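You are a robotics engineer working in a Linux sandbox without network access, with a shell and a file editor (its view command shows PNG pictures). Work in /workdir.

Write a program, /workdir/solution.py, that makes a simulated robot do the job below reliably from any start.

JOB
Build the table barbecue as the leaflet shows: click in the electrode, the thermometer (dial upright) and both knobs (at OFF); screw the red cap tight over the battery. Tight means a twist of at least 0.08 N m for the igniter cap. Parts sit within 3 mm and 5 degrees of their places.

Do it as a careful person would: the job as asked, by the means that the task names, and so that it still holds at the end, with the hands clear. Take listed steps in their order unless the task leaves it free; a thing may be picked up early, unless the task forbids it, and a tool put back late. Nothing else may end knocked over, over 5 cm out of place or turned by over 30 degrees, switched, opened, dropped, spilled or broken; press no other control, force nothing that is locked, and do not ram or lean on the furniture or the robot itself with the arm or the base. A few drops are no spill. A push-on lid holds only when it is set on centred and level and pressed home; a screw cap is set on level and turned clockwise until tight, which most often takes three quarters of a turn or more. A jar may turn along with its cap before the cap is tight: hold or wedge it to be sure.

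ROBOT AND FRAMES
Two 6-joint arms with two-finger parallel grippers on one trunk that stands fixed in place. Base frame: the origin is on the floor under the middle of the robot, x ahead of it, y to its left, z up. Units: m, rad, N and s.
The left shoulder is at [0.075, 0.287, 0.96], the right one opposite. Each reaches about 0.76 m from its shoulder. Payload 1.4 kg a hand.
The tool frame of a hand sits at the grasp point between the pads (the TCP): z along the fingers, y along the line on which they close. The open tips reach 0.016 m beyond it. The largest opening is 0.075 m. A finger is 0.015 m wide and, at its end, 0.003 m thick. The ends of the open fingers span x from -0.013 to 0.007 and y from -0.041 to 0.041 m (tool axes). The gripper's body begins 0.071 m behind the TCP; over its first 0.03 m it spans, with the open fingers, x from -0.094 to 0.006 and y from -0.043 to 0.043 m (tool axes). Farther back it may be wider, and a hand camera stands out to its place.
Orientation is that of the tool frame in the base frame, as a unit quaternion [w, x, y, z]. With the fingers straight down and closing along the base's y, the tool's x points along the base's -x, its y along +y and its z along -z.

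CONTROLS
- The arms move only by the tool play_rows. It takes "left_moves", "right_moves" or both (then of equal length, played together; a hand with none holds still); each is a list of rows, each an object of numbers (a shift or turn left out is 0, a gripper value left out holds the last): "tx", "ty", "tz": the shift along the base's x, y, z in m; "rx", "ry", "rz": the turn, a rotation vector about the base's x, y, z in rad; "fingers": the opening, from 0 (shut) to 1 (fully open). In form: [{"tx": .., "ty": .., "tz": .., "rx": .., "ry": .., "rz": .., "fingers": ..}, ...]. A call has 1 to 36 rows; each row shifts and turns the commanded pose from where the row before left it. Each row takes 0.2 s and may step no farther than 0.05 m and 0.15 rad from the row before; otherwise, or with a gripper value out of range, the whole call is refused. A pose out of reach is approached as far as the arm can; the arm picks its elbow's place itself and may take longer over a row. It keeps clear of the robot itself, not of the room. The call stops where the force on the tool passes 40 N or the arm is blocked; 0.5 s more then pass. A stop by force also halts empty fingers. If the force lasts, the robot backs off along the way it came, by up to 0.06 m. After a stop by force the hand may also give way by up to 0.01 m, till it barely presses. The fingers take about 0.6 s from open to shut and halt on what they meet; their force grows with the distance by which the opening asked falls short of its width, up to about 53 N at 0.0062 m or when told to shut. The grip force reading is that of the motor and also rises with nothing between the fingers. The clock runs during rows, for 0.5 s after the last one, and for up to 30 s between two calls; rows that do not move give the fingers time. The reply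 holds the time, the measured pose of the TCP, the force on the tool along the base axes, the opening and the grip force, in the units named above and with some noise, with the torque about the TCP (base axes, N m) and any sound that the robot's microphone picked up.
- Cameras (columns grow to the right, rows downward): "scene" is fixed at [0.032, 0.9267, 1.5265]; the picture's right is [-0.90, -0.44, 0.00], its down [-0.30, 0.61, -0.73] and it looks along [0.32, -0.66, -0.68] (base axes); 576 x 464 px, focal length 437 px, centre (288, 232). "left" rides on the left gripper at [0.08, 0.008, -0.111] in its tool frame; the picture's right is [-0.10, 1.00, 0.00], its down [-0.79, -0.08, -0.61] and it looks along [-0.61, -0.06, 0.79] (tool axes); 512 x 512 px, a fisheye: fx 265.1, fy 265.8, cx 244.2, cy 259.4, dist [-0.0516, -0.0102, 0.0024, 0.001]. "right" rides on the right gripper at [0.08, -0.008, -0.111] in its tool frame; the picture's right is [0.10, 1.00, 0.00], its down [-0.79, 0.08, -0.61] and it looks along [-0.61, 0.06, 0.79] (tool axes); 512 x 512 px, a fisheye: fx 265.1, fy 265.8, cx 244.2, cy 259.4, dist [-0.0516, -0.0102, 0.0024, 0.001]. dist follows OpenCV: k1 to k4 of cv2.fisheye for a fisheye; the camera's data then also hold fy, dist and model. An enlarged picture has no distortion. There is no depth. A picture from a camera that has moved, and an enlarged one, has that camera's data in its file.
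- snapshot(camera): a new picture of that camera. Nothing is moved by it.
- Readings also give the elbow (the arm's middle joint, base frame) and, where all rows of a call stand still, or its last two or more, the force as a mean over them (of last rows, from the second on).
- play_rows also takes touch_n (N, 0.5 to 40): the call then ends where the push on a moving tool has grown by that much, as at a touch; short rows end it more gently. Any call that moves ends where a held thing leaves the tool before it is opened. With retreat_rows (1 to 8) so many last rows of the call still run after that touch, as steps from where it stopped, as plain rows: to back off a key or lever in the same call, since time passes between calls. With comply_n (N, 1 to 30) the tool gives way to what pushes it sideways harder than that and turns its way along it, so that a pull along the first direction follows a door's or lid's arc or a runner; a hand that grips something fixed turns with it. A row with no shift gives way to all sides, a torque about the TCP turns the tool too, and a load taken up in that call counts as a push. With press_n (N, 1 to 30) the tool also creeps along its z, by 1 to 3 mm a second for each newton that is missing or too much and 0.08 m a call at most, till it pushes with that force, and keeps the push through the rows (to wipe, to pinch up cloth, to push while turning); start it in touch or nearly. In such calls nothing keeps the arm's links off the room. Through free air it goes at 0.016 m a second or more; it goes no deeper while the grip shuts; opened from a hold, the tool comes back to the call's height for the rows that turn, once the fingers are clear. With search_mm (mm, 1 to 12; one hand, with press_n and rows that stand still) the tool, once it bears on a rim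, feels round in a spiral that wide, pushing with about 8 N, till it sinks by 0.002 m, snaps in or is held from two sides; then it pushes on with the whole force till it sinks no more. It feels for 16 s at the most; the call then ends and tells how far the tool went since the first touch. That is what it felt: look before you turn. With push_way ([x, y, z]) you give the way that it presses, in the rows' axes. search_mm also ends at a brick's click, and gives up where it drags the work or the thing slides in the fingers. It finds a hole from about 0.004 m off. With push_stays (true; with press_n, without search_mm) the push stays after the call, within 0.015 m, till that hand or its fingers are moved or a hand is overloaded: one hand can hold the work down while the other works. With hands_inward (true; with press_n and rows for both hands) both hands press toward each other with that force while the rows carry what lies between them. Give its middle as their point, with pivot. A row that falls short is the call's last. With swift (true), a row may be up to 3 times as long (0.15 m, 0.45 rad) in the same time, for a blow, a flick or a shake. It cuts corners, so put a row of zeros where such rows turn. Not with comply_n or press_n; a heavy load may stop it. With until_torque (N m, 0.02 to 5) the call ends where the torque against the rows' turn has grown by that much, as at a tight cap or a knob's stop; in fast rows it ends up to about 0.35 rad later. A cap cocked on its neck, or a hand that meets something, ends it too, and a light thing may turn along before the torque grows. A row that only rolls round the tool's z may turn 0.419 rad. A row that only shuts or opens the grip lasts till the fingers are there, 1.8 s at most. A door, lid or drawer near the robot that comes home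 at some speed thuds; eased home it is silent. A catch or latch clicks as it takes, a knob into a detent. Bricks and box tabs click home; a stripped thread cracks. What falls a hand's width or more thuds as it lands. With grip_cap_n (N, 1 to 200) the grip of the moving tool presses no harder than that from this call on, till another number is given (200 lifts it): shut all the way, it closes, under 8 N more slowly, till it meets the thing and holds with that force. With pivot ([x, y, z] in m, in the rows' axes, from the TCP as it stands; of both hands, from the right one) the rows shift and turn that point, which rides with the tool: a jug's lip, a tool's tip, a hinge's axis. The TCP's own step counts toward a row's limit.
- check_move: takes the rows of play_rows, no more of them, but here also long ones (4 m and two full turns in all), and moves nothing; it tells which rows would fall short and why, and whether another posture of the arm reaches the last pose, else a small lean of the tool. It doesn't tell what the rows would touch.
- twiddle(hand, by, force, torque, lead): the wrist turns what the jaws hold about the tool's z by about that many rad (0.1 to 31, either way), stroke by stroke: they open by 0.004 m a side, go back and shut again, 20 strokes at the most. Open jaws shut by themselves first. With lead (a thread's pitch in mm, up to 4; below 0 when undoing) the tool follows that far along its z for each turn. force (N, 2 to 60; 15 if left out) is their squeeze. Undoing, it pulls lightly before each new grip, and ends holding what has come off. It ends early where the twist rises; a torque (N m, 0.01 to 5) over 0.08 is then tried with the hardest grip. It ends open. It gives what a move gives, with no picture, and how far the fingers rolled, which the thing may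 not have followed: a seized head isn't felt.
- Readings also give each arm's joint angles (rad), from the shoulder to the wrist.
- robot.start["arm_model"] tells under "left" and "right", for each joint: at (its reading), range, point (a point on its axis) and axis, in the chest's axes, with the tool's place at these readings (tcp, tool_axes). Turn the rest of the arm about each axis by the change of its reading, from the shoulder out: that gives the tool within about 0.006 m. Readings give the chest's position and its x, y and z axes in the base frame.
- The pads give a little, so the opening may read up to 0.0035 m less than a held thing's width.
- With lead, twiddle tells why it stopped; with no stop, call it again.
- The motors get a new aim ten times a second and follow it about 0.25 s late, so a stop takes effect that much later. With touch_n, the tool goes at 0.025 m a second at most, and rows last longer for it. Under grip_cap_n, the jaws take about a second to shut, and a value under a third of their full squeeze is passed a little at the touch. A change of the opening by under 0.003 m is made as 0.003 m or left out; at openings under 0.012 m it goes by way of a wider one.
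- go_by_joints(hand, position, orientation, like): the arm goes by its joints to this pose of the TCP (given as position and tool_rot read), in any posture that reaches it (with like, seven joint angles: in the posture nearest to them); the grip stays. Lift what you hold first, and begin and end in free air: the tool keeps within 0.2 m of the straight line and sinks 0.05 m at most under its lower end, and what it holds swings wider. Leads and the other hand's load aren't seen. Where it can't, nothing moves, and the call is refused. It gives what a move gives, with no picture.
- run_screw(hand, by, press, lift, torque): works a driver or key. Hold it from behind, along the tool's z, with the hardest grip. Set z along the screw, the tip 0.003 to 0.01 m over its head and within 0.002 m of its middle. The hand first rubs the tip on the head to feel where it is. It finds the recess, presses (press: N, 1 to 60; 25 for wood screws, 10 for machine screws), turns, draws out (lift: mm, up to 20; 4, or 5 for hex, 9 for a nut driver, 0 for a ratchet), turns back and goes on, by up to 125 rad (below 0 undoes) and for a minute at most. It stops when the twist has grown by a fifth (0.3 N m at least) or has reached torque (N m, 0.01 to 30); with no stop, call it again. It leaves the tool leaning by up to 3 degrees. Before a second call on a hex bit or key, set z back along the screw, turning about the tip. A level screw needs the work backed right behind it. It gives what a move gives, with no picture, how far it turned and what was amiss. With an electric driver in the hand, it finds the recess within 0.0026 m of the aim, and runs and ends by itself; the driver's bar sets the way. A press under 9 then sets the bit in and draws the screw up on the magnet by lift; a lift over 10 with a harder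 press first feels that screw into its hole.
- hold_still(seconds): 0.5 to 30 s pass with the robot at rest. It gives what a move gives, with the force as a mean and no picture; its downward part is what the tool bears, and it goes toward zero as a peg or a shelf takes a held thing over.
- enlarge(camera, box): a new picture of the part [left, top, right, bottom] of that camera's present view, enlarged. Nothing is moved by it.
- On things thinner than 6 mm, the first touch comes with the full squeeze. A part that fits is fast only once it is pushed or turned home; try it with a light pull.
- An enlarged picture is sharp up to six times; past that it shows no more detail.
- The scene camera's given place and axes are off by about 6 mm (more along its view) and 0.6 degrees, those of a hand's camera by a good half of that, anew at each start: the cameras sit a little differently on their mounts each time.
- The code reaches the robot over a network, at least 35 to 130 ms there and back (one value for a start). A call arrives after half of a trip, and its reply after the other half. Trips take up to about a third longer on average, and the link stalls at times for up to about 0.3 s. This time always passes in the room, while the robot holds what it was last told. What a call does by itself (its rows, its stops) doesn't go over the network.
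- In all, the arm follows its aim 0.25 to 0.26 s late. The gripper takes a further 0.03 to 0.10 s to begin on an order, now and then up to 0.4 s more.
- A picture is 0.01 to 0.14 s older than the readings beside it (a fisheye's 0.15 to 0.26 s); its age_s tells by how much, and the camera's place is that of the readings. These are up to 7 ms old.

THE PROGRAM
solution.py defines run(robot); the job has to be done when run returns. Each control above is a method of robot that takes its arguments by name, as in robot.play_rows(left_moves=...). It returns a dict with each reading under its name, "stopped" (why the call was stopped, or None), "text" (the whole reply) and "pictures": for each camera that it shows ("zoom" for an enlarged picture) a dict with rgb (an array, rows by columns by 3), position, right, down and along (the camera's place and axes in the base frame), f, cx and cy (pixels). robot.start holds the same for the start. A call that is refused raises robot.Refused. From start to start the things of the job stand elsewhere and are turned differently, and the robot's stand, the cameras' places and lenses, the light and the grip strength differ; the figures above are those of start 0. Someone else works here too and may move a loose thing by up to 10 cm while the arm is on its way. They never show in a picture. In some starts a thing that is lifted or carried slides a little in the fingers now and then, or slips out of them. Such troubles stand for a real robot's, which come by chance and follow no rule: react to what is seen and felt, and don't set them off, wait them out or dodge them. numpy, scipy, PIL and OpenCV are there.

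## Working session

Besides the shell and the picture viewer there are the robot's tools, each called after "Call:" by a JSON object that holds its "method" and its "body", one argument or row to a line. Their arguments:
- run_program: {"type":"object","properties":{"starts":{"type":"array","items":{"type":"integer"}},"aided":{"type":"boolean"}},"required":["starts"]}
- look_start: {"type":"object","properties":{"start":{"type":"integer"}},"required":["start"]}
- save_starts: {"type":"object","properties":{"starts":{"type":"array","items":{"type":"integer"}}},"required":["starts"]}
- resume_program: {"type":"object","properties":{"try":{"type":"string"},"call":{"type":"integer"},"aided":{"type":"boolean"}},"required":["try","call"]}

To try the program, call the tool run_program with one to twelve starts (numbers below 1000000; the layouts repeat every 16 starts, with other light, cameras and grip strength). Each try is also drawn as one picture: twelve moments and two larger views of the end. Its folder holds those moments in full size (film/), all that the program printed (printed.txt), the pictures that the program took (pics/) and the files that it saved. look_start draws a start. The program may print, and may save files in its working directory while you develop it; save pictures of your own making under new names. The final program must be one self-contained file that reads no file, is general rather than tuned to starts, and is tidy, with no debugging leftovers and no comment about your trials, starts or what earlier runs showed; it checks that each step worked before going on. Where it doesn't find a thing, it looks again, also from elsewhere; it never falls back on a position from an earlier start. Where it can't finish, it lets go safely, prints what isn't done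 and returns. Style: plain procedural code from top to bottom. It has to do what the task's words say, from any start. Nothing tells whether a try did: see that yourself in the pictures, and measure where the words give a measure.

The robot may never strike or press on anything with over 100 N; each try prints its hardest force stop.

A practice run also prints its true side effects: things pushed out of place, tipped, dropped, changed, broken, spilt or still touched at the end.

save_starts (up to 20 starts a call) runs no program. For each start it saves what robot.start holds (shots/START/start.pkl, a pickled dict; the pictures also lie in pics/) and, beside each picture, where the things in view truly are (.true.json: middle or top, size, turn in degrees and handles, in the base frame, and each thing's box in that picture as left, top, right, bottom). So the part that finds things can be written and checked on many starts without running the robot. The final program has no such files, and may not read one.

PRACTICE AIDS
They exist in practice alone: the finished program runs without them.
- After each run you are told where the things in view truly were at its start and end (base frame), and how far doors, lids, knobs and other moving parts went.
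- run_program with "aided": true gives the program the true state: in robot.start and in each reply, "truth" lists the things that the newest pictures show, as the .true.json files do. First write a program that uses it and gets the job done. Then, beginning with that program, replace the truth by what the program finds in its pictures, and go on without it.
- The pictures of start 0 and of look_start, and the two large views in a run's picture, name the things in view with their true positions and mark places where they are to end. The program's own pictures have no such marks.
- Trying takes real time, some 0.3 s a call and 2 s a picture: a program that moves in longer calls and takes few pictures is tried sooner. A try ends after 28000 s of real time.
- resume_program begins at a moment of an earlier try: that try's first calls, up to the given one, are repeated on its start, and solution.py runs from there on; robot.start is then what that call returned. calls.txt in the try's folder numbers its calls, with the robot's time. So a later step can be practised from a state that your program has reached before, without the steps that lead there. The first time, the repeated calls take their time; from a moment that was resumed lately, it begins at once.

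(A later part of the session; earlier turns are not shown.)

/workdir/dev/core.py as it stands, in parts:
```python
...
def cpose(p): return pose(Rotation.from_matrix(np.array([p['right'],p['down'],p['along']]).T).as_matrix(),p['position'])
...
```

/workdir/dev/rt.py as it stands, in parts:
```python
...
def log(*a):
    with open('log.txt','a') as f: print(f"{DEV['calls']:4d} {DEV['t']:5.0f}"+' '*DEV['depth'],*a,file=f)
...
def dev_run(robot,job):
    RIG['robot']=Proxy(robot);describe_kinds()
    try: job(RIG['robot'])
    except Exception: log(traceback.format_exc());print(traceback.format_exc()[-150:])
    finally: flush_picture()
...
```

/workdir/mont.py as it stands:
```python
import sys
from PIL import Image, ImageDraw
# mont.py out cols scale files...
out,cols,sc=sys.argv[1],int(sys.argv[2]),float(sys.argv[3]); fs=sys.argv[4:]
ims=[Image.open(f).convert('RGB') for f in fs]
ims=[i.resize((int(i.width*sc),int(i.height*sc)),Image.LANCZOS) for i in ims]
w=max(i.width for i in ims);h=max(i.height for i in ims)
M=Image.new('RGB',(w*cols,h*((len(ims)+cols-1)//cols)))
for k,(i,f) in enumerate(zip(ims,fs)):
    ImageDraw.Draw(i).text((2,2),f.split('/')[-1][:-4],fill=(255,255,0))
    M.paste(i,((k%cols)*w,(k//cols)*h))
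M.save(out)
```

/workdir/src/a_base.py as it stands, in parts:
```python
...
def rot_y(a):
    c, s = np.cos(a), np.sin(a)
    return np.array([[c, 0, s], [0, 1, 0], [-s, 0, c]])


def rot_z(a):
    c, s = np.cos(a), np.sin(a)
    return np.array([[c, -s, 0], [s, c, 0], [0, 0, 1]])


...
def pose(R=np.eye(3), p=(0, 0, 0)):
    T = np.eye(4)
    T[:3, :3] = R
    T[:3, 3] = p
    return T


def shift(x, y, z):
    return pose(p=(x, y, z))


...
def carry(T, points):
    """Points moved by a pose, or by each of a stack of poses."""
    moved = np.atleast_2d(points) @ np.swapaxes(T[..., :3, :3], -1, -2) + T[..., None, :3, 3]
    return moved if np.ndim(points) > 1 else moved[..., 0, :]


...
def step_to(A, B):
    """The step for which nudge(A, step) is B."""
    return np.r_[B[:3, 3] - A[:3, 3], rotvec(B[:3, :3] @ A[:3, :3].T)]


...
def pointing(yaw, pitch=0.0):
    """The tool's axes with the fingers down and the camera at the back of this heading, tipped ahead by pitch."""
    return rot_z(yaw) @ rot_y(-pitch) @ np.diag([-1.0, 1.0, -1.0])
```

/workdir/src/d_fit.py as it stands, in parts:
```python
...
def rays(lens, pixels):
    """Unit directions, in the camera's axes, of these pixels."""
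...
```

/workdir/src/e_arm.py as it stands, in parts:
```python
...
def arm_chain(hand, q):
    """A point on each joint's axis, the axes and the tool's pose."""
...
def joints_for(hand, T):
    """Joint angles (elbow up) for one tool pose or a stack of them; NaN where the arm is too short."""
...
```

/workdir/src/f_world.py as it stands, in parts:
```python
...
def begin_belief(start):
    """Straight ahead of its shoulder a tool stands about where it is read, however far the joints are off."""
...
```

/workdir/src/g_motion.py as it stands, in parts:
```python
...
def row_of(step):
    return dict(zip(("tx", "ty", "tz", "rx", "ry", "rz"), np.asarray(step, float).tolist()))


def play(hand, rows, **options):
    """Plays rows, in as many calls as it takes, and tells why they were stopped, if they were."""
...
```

```bash
cd /workdir; cat > dev/t23.py <<'E'
exec(open('/workdir/dev/core.py').read())
O=pickle.load(open('runs/022_start6/probe.pkl','rb'));R=[]
for h,T,n,t in O:
    if n<0: T=shift(-.068,0,0)@T
    elif n<4 or 'body' not in t: continue
    c=carry(T,np.array([.08,0,-.111]));R.append((n>0,c[2],c[0],c[1],h[0],T[:3,2],T[:3,0]))
R.sort(key=lambda r:r[1])
for r in R: print('LIM' if r[0] else '   ',np.round(r[1:4],3),r[4],np.round(r[5],2),np.round(r[6],2))
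print([t for h,T,n,t in O if n>3][0]);print([t for h,T,n,t in O if n==15][0])
q=joints_for('right',pose(pointing(0),(.3066,-.2342,1.0097)));P,A,T=arm_chain('right',q);print(P[2],P[2]+rot_z(q[0])@rot_y(q[1]+q[2])@[-.06,0,0],P[3])
E
python dev/t23.py
```

```text
LIM [0.808 0.176 0.321] l [ 0.42 -0.45 -0.79] [-0.54  0.57 -0.62]
LIM [ 0.81   0.185 -0.368] r [ 0.51 -0.01 -0.86] [-0.86  0.02 -0.51]
LIM [0.815 0.189 0.369] l [ 0.25  0.4  -0.88] [-0.47 -0.74 -0.47]
LIM [0.821 0.178 0.156] l [ 0.32 -0.28 -0.9 ] [-0.68  0.59 -0.43]
LIM [0.822 0.186 0.295] l [ 0.42 -0.02 -0.91] [-0.91  0.03 -0.42]
LIM [0.825 0.191 0.373] l [ 0.33  0.38 -0.86] [-0.57 -0.65 -0.51]
LIM [ 0.828  0.184 -0.141] r [ 0.49  0.   -0.87] [-0.87  0.   -0.49]
LIM [0.83  0.183 0.351] l [ 0.35 -0.1  -0.93] [-0.89  0.26 -0.36]
LIM [0.83  0.184 0.079] r [ 0.47  0.   -0.88] [-0.88  0.   -0.47]
LIM [0.833 0.19  0.419] l [ 0.22  0.39 -0.89] [-0.43 -0.78 -0.45]
LIM [ 0.839  0.186 -0.187] r [ 0.61  0.   -0.79] [-0.79  0.   -0.61]
LIM [ 0.839  0.186 -0.272] r [ 0.59  0.14 -0.79] [-0.77 -0.18 -0.61]
LIM [ 0.85   0.171 -0.072] r [ 0.2   0.25 -0.95] [-0.59 -0.74 -0.32]
LIM [ 0.855  0.178 -0.02 ] l [ 0.13  0.   -0.99] [-0.99  0.   -0.13]
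LIM [0.859 0.184 0.069] l [ 0.48  0.   -0.88] [-0.88  0.   -0.48]
    [ 0.861  0.157 -0.054] r [ 0.22  0.   -0.98] [-0.98  0.   -0.22]
    [ 0.861  0.16  -0.41 ] r [ 0.04 -0.04 -1.  ] [-0.69  0.72 -0.06]
    [ 0.863  0.162 -0.301] r [ 0.45 -0.   -0.89] [-0.89  0.01 -0.45]
    [0.864 0.153 0.502] l [ 0.18  0.06 -0.98] [-0.94 -0.29 -0.19]
    [0.866 0.153 0.317] l [ 0.01  0.   -1.  ] [-0.99 -0.1  -0.01]
    [ 0.866  0.162 -0.257] r [ 0.15  0.07 -0.99] [-0.89 -0.43 -0.17]
    [0.871 0.165 0.07 ] l [ 0.25 -0.3  -0.92] [-0.58  0.71 -0.39]
LIM [0.874 0.172 0.098] l [ 0.05 -0.07 -1.  ] [-0.53  0.85 -0.09]
    [0.875 0.153 0.352] l [-0.12  0.02 -0.99] [-0.98  0.13  0.12]
    [ 0.875  0.161 -0.017] r [ 0.06  0.04 -1.  ] [-0.81 -0.58 -0.07]
    [ 0.876  0.162 -0.054] r [ 0.35 -0.04 -0.94] [-0.93  0.09 -0.35]
    [0.877 0.158 0.008] l [ 0.04 -0.02 -1.  ] [-0.89  0.45 -0.04]
    [ 0.878  0.16  -0.465] r [ 0.03 -0.03 -1.  ] [-0.75  0.66 -0.04]
    [0.879 0.164 0.251] l [ 0.3  -0.1  -0.95] [-0.9   0.3  -0.32]
    [ 0.881  0.165 -0.2  ] r [ 0.25 -0.17 -0.95] [-0.79  0.54 -0.3 ]
    [0.883 0.151 0.07 ] l [-0.25  0.   -0.97] [-0.97  0.    0.25]
    [ 0.884  0.151 -0.41 ] r [-0.03  0.   -1.  ] [-1.    0.    0.03]
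LIM [ 0.884  0.162 -0.049] r [-0.02  0.03 -1.  ] [-0.63  0.77  0.04]
LIM [0.884 0.19  0.031] r [-0.13  0.25 -0.96] [-0.44  0.85  0.29]
    [ 0.884  0.156 -0.161] r [-0.04 -0.01 -1.  ] [-0.94 -0.33  0.04]
    [ 0.885  0.15  -0.222] r [-0.31  0.   -0.95] [-0.95  0.    0.31]
    [0.886 0.143 0.503] l [ 0.23 -0.13 -0.96] [-0.84  0.47 -0.27]
LIM [0.887 0.202 0.32 ] l [ 0.06  0.25 -0.97] [-0.22 -0.94 -0.26]
    [ 0.889  0.156 -0.501] r [-0.17  0.37 -0.91] [-0.38  0.83  0.41]
LIM [ 0.889  0.174 -0.258] r [ 0.16 -0.59 -0.79] [-0.21  0.76 -0.61]
LIM [ 0.894  0.2   -0.503] r [-0.07 -0.17 -0.98] [-0.36 -0.92  0.18]
    [0.898 0.169 0.068] r [ 0.52  0.18 -0.83] [-0.79 -0.27 -0.55]
    [0.903 0.151 0.304] l [-0.36 -0.01 -0.93] [-0.93 -0.02  0.36]
LIM [0.903 0.199 0.003] r [-0.16  0.36 -0.92] [-0.37  0.84  0.39]
LIM [ 0.905  0.17  -0.192] r [-0.37 -0.26 -0.89] [-0.72 -0.52  0.45]
    [ 0.913  0.161 -0.407] r [ 0.45  0.   -0.89] [-0.89  0.   -0.45]
    [ 0.913  0.158 -0.476] r [-0.02  0.01 -1.  ] [-0.9   0.44  0.03]
    [0.915 0.167 0.315] l [ 0.34  0.27 -0.9 ] [-0.71 -0.55 -0.43]
    [0.916 0.168 0.01 ] r [ 0.37 -0.21 -0.91] [-0.79  0.44 -0.43]
LIM [0.918 0.192 0.139] l [ 0.05 -0.41 -0.91] [-0.11  0.91 -0.41]
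    [0.919 0.167 0.412] l [ 0.34 -0.22 -0.91] [-0.76  0.5  -0.4 ]
    [0.924 0.157 0.405] l [-0.17  0.07 -0.98] [-0.91  0.38  0.18]
    [0.924 0.151 0.443] l [-0.19  0.   -0.98] [-0.98  0.    0.19]
    [ 0.925  0.156 -0.164] r [-0.19 -0.06 -0.98] [-0.94 -0.28  0.2 ]
    [ 0.933  0.152 -0.3  ] r [-0.38  0.04 -0.93] [-0.92  0.09  0.38]
    [0.934 0.15  0.433] l [-0.41  0.   -0.91] [-0.91  0.    0.41]
LIM [0.935 0.154 0.329] l [-0.45 -0.06 -0.89] [-0.88 -0.11  0.45]
    [ 0.935  0.169 -0.344] r [ 0.6  -0.21 -0.77] [-0.73  0.26 -0.63]
LIM [ 0.935  0.171 -0.217] r [-0.43 -0.16 -0.89] [-0.83 -0.31  0.46]
LIM [0.936 0.173 0.321] l [-0.42  0.22 -0.88] [-0.78  0.42  0.47]
    [ 0.938  0.161 -0.431] r [ 0.14  0.2  -0.97] [-0.55 -0.79 -0.25]
    [0.939 0.159 0.09 ] r [ 0.23  0.02 -0.97] [-0.97 -0.07 -0.23]
    [0.94  0.163 0.061] r [ 0.21  0.08 -0.97] [-0.91 -0.34 -0.23]
    [ 0.941  0.164 -0.023] l [ 0.6  0.  -0.8] [-0.8  0.  -0.6]
    [ 0.942  0.169 -0.192] r [ 0.48  0.35 -0.8 ] [-0.65 -0.48 -0.59]
    [0.943 0.159 0.453] l [ 0.2  -0.02 -0.98] [-0.97  0.1  -0.2 ]
    [0.948 0.155 0.012] l [ 0.15  0.   -0.99] [-0.99  0.   -0.15]
    [0.954 0.047 0.537] l [ 0.08  0.   -1.  ] [-1.    0.   -0.08]
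    [0.954 0.119 0.545] l [ 0.05 -0.06 -1.  ] [-0.67  0.74 -0.08]
    [0.958 0.159 0.194] l [ 0.02 -0.03 -1.  ] [-0.6   0.8  -0.04]
    [0.969 0.158 0.381] l [-0.1  -0.04 -0.99] [-0.91 -0.4   0.1 ]
    [ 0.971  0.16  -0.177] r [ 0.39  0.   -0.92] [-0.92  0.   -0.39]
    [0.973 0.164 0.096] l [ 0.23 -0.29 -0.93] [-0.58  0.73 -0.37]
LIM [ 0.98   0.183 -0.028] r [-0.15  0.26 -0.96] [-0.48  0.83  0.3 ]
    [0.98  0.164 0.33 ] l [ 0.23  0.22 -0.95] [-0.68 -0.66 -0.31]
    [ 0.982  0.1   -0.518] r [ 0.23  0.2  -0.95] [-0.72 -0.62 -0.3 ]
    [ 0.982  0.163 -0.424] r [ 0.2   0.22 -0.95] [-0.65 -0.7  -0.3 ]
    [0.998 0.158 0.086] l [ 0.15 -0.03 -0.99] [-0.97  0.21 -0.15]
    [1.01  0.151 0.431] l [ 0.01  0.   -1.  ] [-1.   -0.04 -0.01]
    [ 1.011  0.158 -0.001] r [ 0.  0. -1.] [-0.57 -0.83 -0.  ]
    [1.021 0.084 0.429] l [-0.14 -0.04 -0.99] [-0.95 -0.29  0.15]
    [1.022 0.103 0.031] r [-0.14 -0.06 -0.99] [-0.91 -0.38  0.15]
    [ 1.034  0.178 -0.164] r [-0.08 -0.41 -0.91] [-0.17 -0.89  0.42]
    [1.035 0.154 0.214] l [-0.24 -0.37 -0.9 ] [-0.48 -0.76  0.44]
left hand would fall short: row 29, 30, 31, 32, 33 (row 29: the arm would meet the robot's body; short by 0.004 m and 0.0 rad; no clear posture reaches the last pose from here; it does with the tool turned by [-0.14, 0.157, -0.157] rad about the base axes)
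left hand would fall short: row 15, 16, 17, 18, 19, 20, 21, 22, 23, 24, 25, 26, 27, 28, 29, 30, 31, 32, 33 (row 15: the arm would meet the robot's body; short by 0.003 m and 0.0 rad; no clear posture reaches the last pose from here)
[ 0.106  -0.2896  1.2226] [ 0.1137 -0.2878  1.2821] [ 0.3506 -0.2342  1.25  ]
```

```bash
cd /workdir; cat > solution.py <<'E'
exec(open('/workdir/dev/rt.py').read())
import re
def job(robot):
    begin_belief(robot.start);out=[]
    r=robot.r;hand='left'
    play('right',[dict(tz=-.03)]*5+[dict(ty=-.04,tx=-.005)]*8+[{}]*2)
    play(hand,[dict(ty=.04)]*6+[{}]*2)
    for y,yaw in((.3,0),(0.02,0),(.02,-.9),(.3,1.2),(.55,0)):
      for pitch in(-.3,0,.3,.6):
        o=[]
        for z in(.75,.77,.79,.81,.83,.85,.88,.92):
          R=pointing(yaw,pitch);S=ARMS[hand]['read'];mid=pose(pointing(0),(.4,.3,.9));T=pose(R,(.37,y,z))
          rows=[row_of(step_to(S,mid)),row_of(step_to(mid,T))]+[dict(tx=-.006)]*34
          t=r.check_move(left_moves=rows)['text'];m=re.search(r'row (\d+)',t);n=int(m.group(1)) if m else 37
          T=shift(-.006*(n-2),0,0)@T;c=carry(T,np.array([.08,0,-.111]));out.append((hand,T,n,t))
          o.append(f"{T[0,3]*1000:.0f}({c[0]*1000:.0f},{c[2]*1000:.0f}){'B' if 'body' in t[:220] else '-' if n>36 else '?'}")
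        log(f'y {y} yaw {yaw} pitch {pitch}',*o)
    pickle.dump(out,open('probe.pkl','wb'))
def run(robot): dev_run(robot,job)
E
```

```text
(no output)
```

Call:
{"method": "run_program", "body": {
  "starts": [6]
}}

```text
start 6: the program ran to its end; ended at 23 s after 162 calls; force stops 0; side effects: none; picture: runs/023_start6/film.png
truly, at the start (base frame, m): barbecue firebox middle [0.407, 0.254, 0.799], turned -93.0 degrees; foil grease cup middle [0.275, 0.046, 0.751], turned -91.0 degrees; burner tube middle [0.502, -0.158, 0.751], turned -83.0 degrees; burner tube middle [0.477, -0.216, 0.751], turned 89.0 degrees; flame tent middle [0.424, 0.066, 0.751], turned -93.0 degrees; flame tent middle [0.49, -0.011, 0.751], turned -89.0 degrees; flame tent middle [0.419, -0.092, 0.751], turned -84.0 degrees; half grate middle [0.257, 0.632, 0.747], turned -90.0 degrees; half grate middle [0.253, 0.483, 0.747], turned -90.0 degrees; igniter battery middle [0.244, -0.126, 0.765], turned 52.0 degrees; barbecue hood middle [0.445, 0.563, 0.793], turned -90.0 degrees; spark electrode middle [0.298, -0.041, 0.755], turned -88.0 degrees; burner knob middle [0.229, -0.045, 0.752], turned -112.0 degrees; burner knob middle [0.192, -0.163, 0.752], turned -11.0 degrees; igniter cap middle [0.186, -0.22, 0.752], turned 52.0 degrees; hood thermometer middle [0.304, -0.203, 0.752], turned -159.0 degrees
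truly, at the end (base frame, m): barbecue firebox middle [0.407, 0.254, 0.799], turned -93.0 degrees; foil grease cup middle [0.275, 0.046, 0.751], turned -91.0 degrees; burner tube middle [0.502, -0.158, 0.751], turned -83.0 degrees; burner tube middle [0.477, -0.216, 0.751], turned 89.0 degrees; flame tent middle [0.424, 0.066, 0.751], turned -93.0 degrees; flame tent middle [0.49, -0.011, 0.751], turned -89.0 degrees; flame tent middle [0.419, -0.092, 0.751], turned -84.0 degrees; half grate middle [0.257, 0.632, 0.747], turned -90.0 degrees; half grate middle [0.253, 0.483, 0.747], turned -90.0 degrees; igniter battery middle [0.244, -0.126, 0.765], turned 52.0 degrees; barbecue hood middle [0.445, 0.563, 0.793], turned -90.0 degrees; spark electrode middle [0.298, -0.041, 0.755], turned -88.0 degrees; burner knob middle [0.229, -0.045, 0.752], turned -112.0 degrees; burner knob middle [0.192, -0.163, 0.752], turned -11.0 degrees; igniter cap middle [0.186, -0.22, 0.752], turned 52.0 degrees; hood thermometer middle [0.304, -0.203, 0.752], turned -159.0 degrees
```

```bash
cd /workdir; cut -c11-260 runs/023_start6/log.txt
```

```text
 . play r 15  [ 257.9 -469.2  863.2] F [-1.4  0.6 -0. ] g 0.075 
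 . play l 8  [ 261.6  319.8 1012.9] F [1.4 0.8 0.6] g 0.075 
 y 0.3 yaw 0 pitch -0.3 160(116,880)- 160(116,900)- 178(134,920)B 184(140,940)B 184(140,960)B 184(140,980)B 178(134,1010)B 160(116,1050)-
 y 0.3 yaw 0 pitch 0 250(170,861)B 202(122,881)B 196(116,901)B 220(140,921)B 220(140,941)B 220(140,961)B 214(134,991)B 190(110,1031)B
 y 0.3 yaw 0 pitch 0.3 292(183,832)B 292(183,852)B 232(123,872)B 232(123,892)B 244(135,912)B 250(141,932)B 256(147,962)B 238(129,1002)B
 y 0.3 yaw 0 pitch 0.6 310(181,796)B 310(181,816)B 310(181,836)B 310(181,856)B 250(121,876)B 250(121,896)B 268(139,926)B 274(145,966)B
 y 0.02 yaw 0 pitch -0.3 160(116,880)- 160(116,900)- 166(122,920)B 172(128,940)B 172(128,960)B 172(128,980)B 370(326,1010)? 370(326,1050)?
 y 0.02 yaw 0 pitch 0 250(170,861)B 166(86,881)B 166(86,901)B 166(86,921)B 166(86,941)B 166(86,961)B 160(80,991)- 160(80,1031)-
 y 0.02 yaw 0 pitch 0.3 292(183,832)B 292(183,852)B 184(75,872)B 178(69,892)B 172(63,912)B 166(57,932)B 160(51,962)- 160(51,1002)-
 y 0.02 yaw 0 pitch 0.6 310(181,796)B 310(181,816)B 310(181,836)B 310(181,856)B 184(55,876)B 172(43,896)B 160(31,926)- 160(31,966)-
 y 0.02 yaw -0.9 pitch -0.3 202(175,880)B 202(175,900)B 202(175,920)B 370(343,940)? 370(343,960)? 370(343,980)? 370(343,1010)? 370(343,1050)?
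 y 0.02 yaw -0.9 pitch 0 214(164,861)B 208(158,881)B 208(158,901)B 208(158,921)B 202(152,941)B 196(146,961)B 160(110,991)- 160(110,1031)-
 y 0.02 yaw -0.9 pitch 0.3 238(170,832)B 238(170,852)B 220(152,872)B 220(152,892)B 208(140,912)B 196(128,932)B 160(92,962)- 160(92,1002)-
 y 0.02 yaw -0.9 pitch 0.6 250(170,796)B 250(170,816)B 250(170,836)B 250(170,856)B 220(140,876)B 202(122,896)B 160(80,926)- 160(80,966)-
 y 0.3 yaw 1.2 pitch -0.3 214(198,880)B 214(198,900)B 214(198,920)B 208(192,940)B 202(186,960)B 202(186,980)B 166(150,1010)B 166(150,1050)B
 y 0.3 yaw 1.2 pitch 0 220(191,861)B 220(191,881)B 220(191,901)B 214(185,921)B 208(179,941)B 202(173,961)B 178(149,991)B 178(149,1031)B
 y 0.3 yaw 1.2 pitch 0.3 226(186,832)B 226(186,852)B 226(186,872)B 220(180,892)B 214(174,912)B 202(162,932)B 190(150,962)B 184(144,1002)B
 y 0.3 yaw 1.2 pitch 0.6 232(185,796)B 232(185,816)B 232(185,836)B 232(185,856)B 220(173,876)B 202(155,896)B 190(143,926)B 190(143,966)B
 y 0.55 yaw 0 pitch -0.3 160(116,880)- 160(116,900)- 160(116,920)- 160(116,940)- 160(116,960)- 160(116,980)- 160(116,1010)- 370(326,1050)?
 y 0.55 yaw 0 pitch 0 160(80,861)- 160(80,881)- 160(80,901)- 160(80,921)- 160(80,941)- 160(80,961)- 160(80,991)- 160(80,1031)-
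 y 0.55 yaw 0 pitch 0.3 160(51,832)- 160(51,852)- 160(51,872)- 160(51,892)- 160(51,912)- 160(51,932)- 160(51,962)- 160(51,1002)-
 y 0.55 yaw 0 pitch 0.6 160(31,796)- 160(31,816)- 160(31,836)- 160(31,856)- 160(31,876)- 160(31,896)- 160(31,926)- 160(31,966)-
```

```bash
cd /workdir; python - <<'E'
exec(open('/workdir/dev/core.py').read())
l=pickle.load(open('shots/6/start.pkl','rb'))['pictures']['scene'];C=cpose(l);print(C[:3,3])
def ray(u): return C[:3,:3]@rays(l,np.array(u))
r=ray((386.7,243));t=(0.3-C[1,3])/r[1];print(C[:3,3]+t*r)
for z in(.82,.84,.86,.88,.9):
    print(z,[ (C[:3,3]+(z-C[2,3])/ray(u)[2]*ray(u))[:2] for u in((324.7,331),(432,360),(386.7,243))])
E
python mont.py v/a.png 1 2.2 shots/6/pics/000_scene.png
```

```text
[0.0687 0.9387 1.6315]
[0.0498 0.3    0.8401]
0.82 [array([0.125 , 0.5295]), array([-0.0772,  0.5263]), array([0.0494, 0.2838])]
0.84 [array([0.1237, 0.5396]), array([-0.0736,  0.5365]), array([0.0498, 0.2999])]
0.86 [array([0.1223, 0.5497]), array([-0.07  ,  0.5466]), array([0.0503, 0.316 ])]
0.88 [array([0.1209, 0.5598]), array([-0.0664,  0.5568]), array([0.0508, 0.3322])]
0.9 [array([0.1195, 0.5699]), array([-0.0628,  0.567 ]), array([0.0513, 0.3483])]
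```

View /workdir/v/a.png

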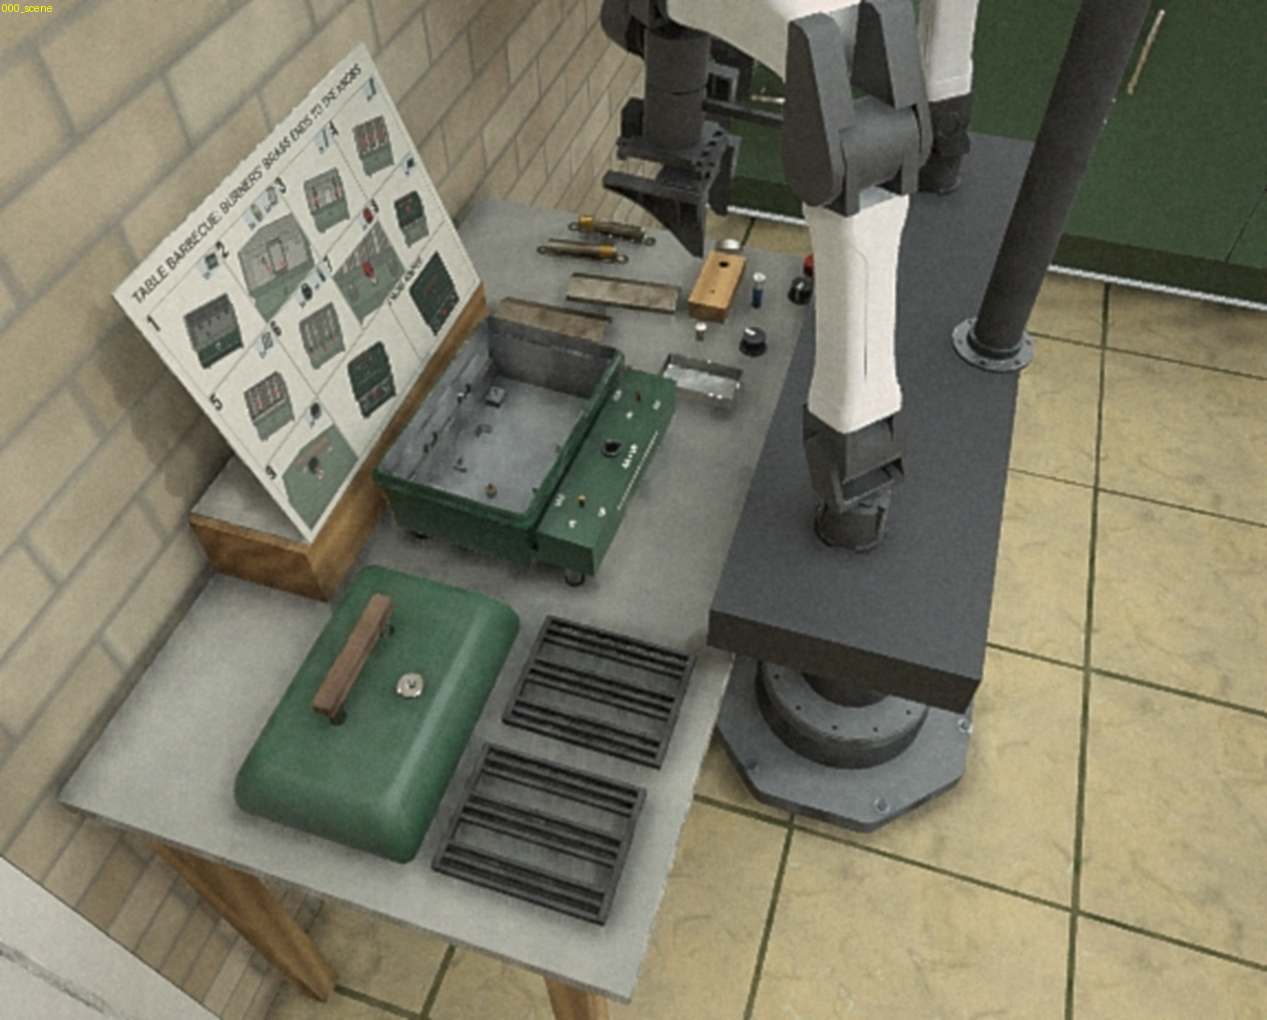

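```bash
cd /workdir; python - <<'E'
exec(open('/workdir/dev/core.py').read())
l=pickle.load(open('shots/6/start.pkl','rb'))['pictures']['scene'];C=cpose(l)
def at(u,k,v):
    r=C[:3,:3]@rays(l,np.array(u)/2.2);return C[:3,3]+(v-C[k,3])/r[k]*r
for u in((710,610),(980,683),(993,345),(1032,142),(808,330)): print(at(u,2,.84))
print(at((709,645),1,at((710,610),2,.84)[1]))
for u in((62,797),(630,997),(478,200),(805,250)): print('table',at(u,2,.74))
E
```

```text
[0.1579 0.4257 0.84  ]
[-0.0865  0.4276  0.84  ]
[-0.0568 -0.0187  0.84  ]
[-0.0698 -0.4594  0.84  ]
[0.1492 0.0199 0.84  ]
[0.1552 0.4257 0.7796]
table [0.6802 0.7357 0.74  ]
table [0.1348 0.7401 0.74  ]
table [ 0.6808 -0.2306  0.74  ]
table [ 0.197  -0.2598  0.74  ]
```

```bash
cd /workdir; cd runs/021_start6/ov; python ../../../mont.py /workdir/v/a.png 3 1 0027.png 0035.png 0046.png 0073.png 0074.png 0079.png
```

```text
(no output)
```

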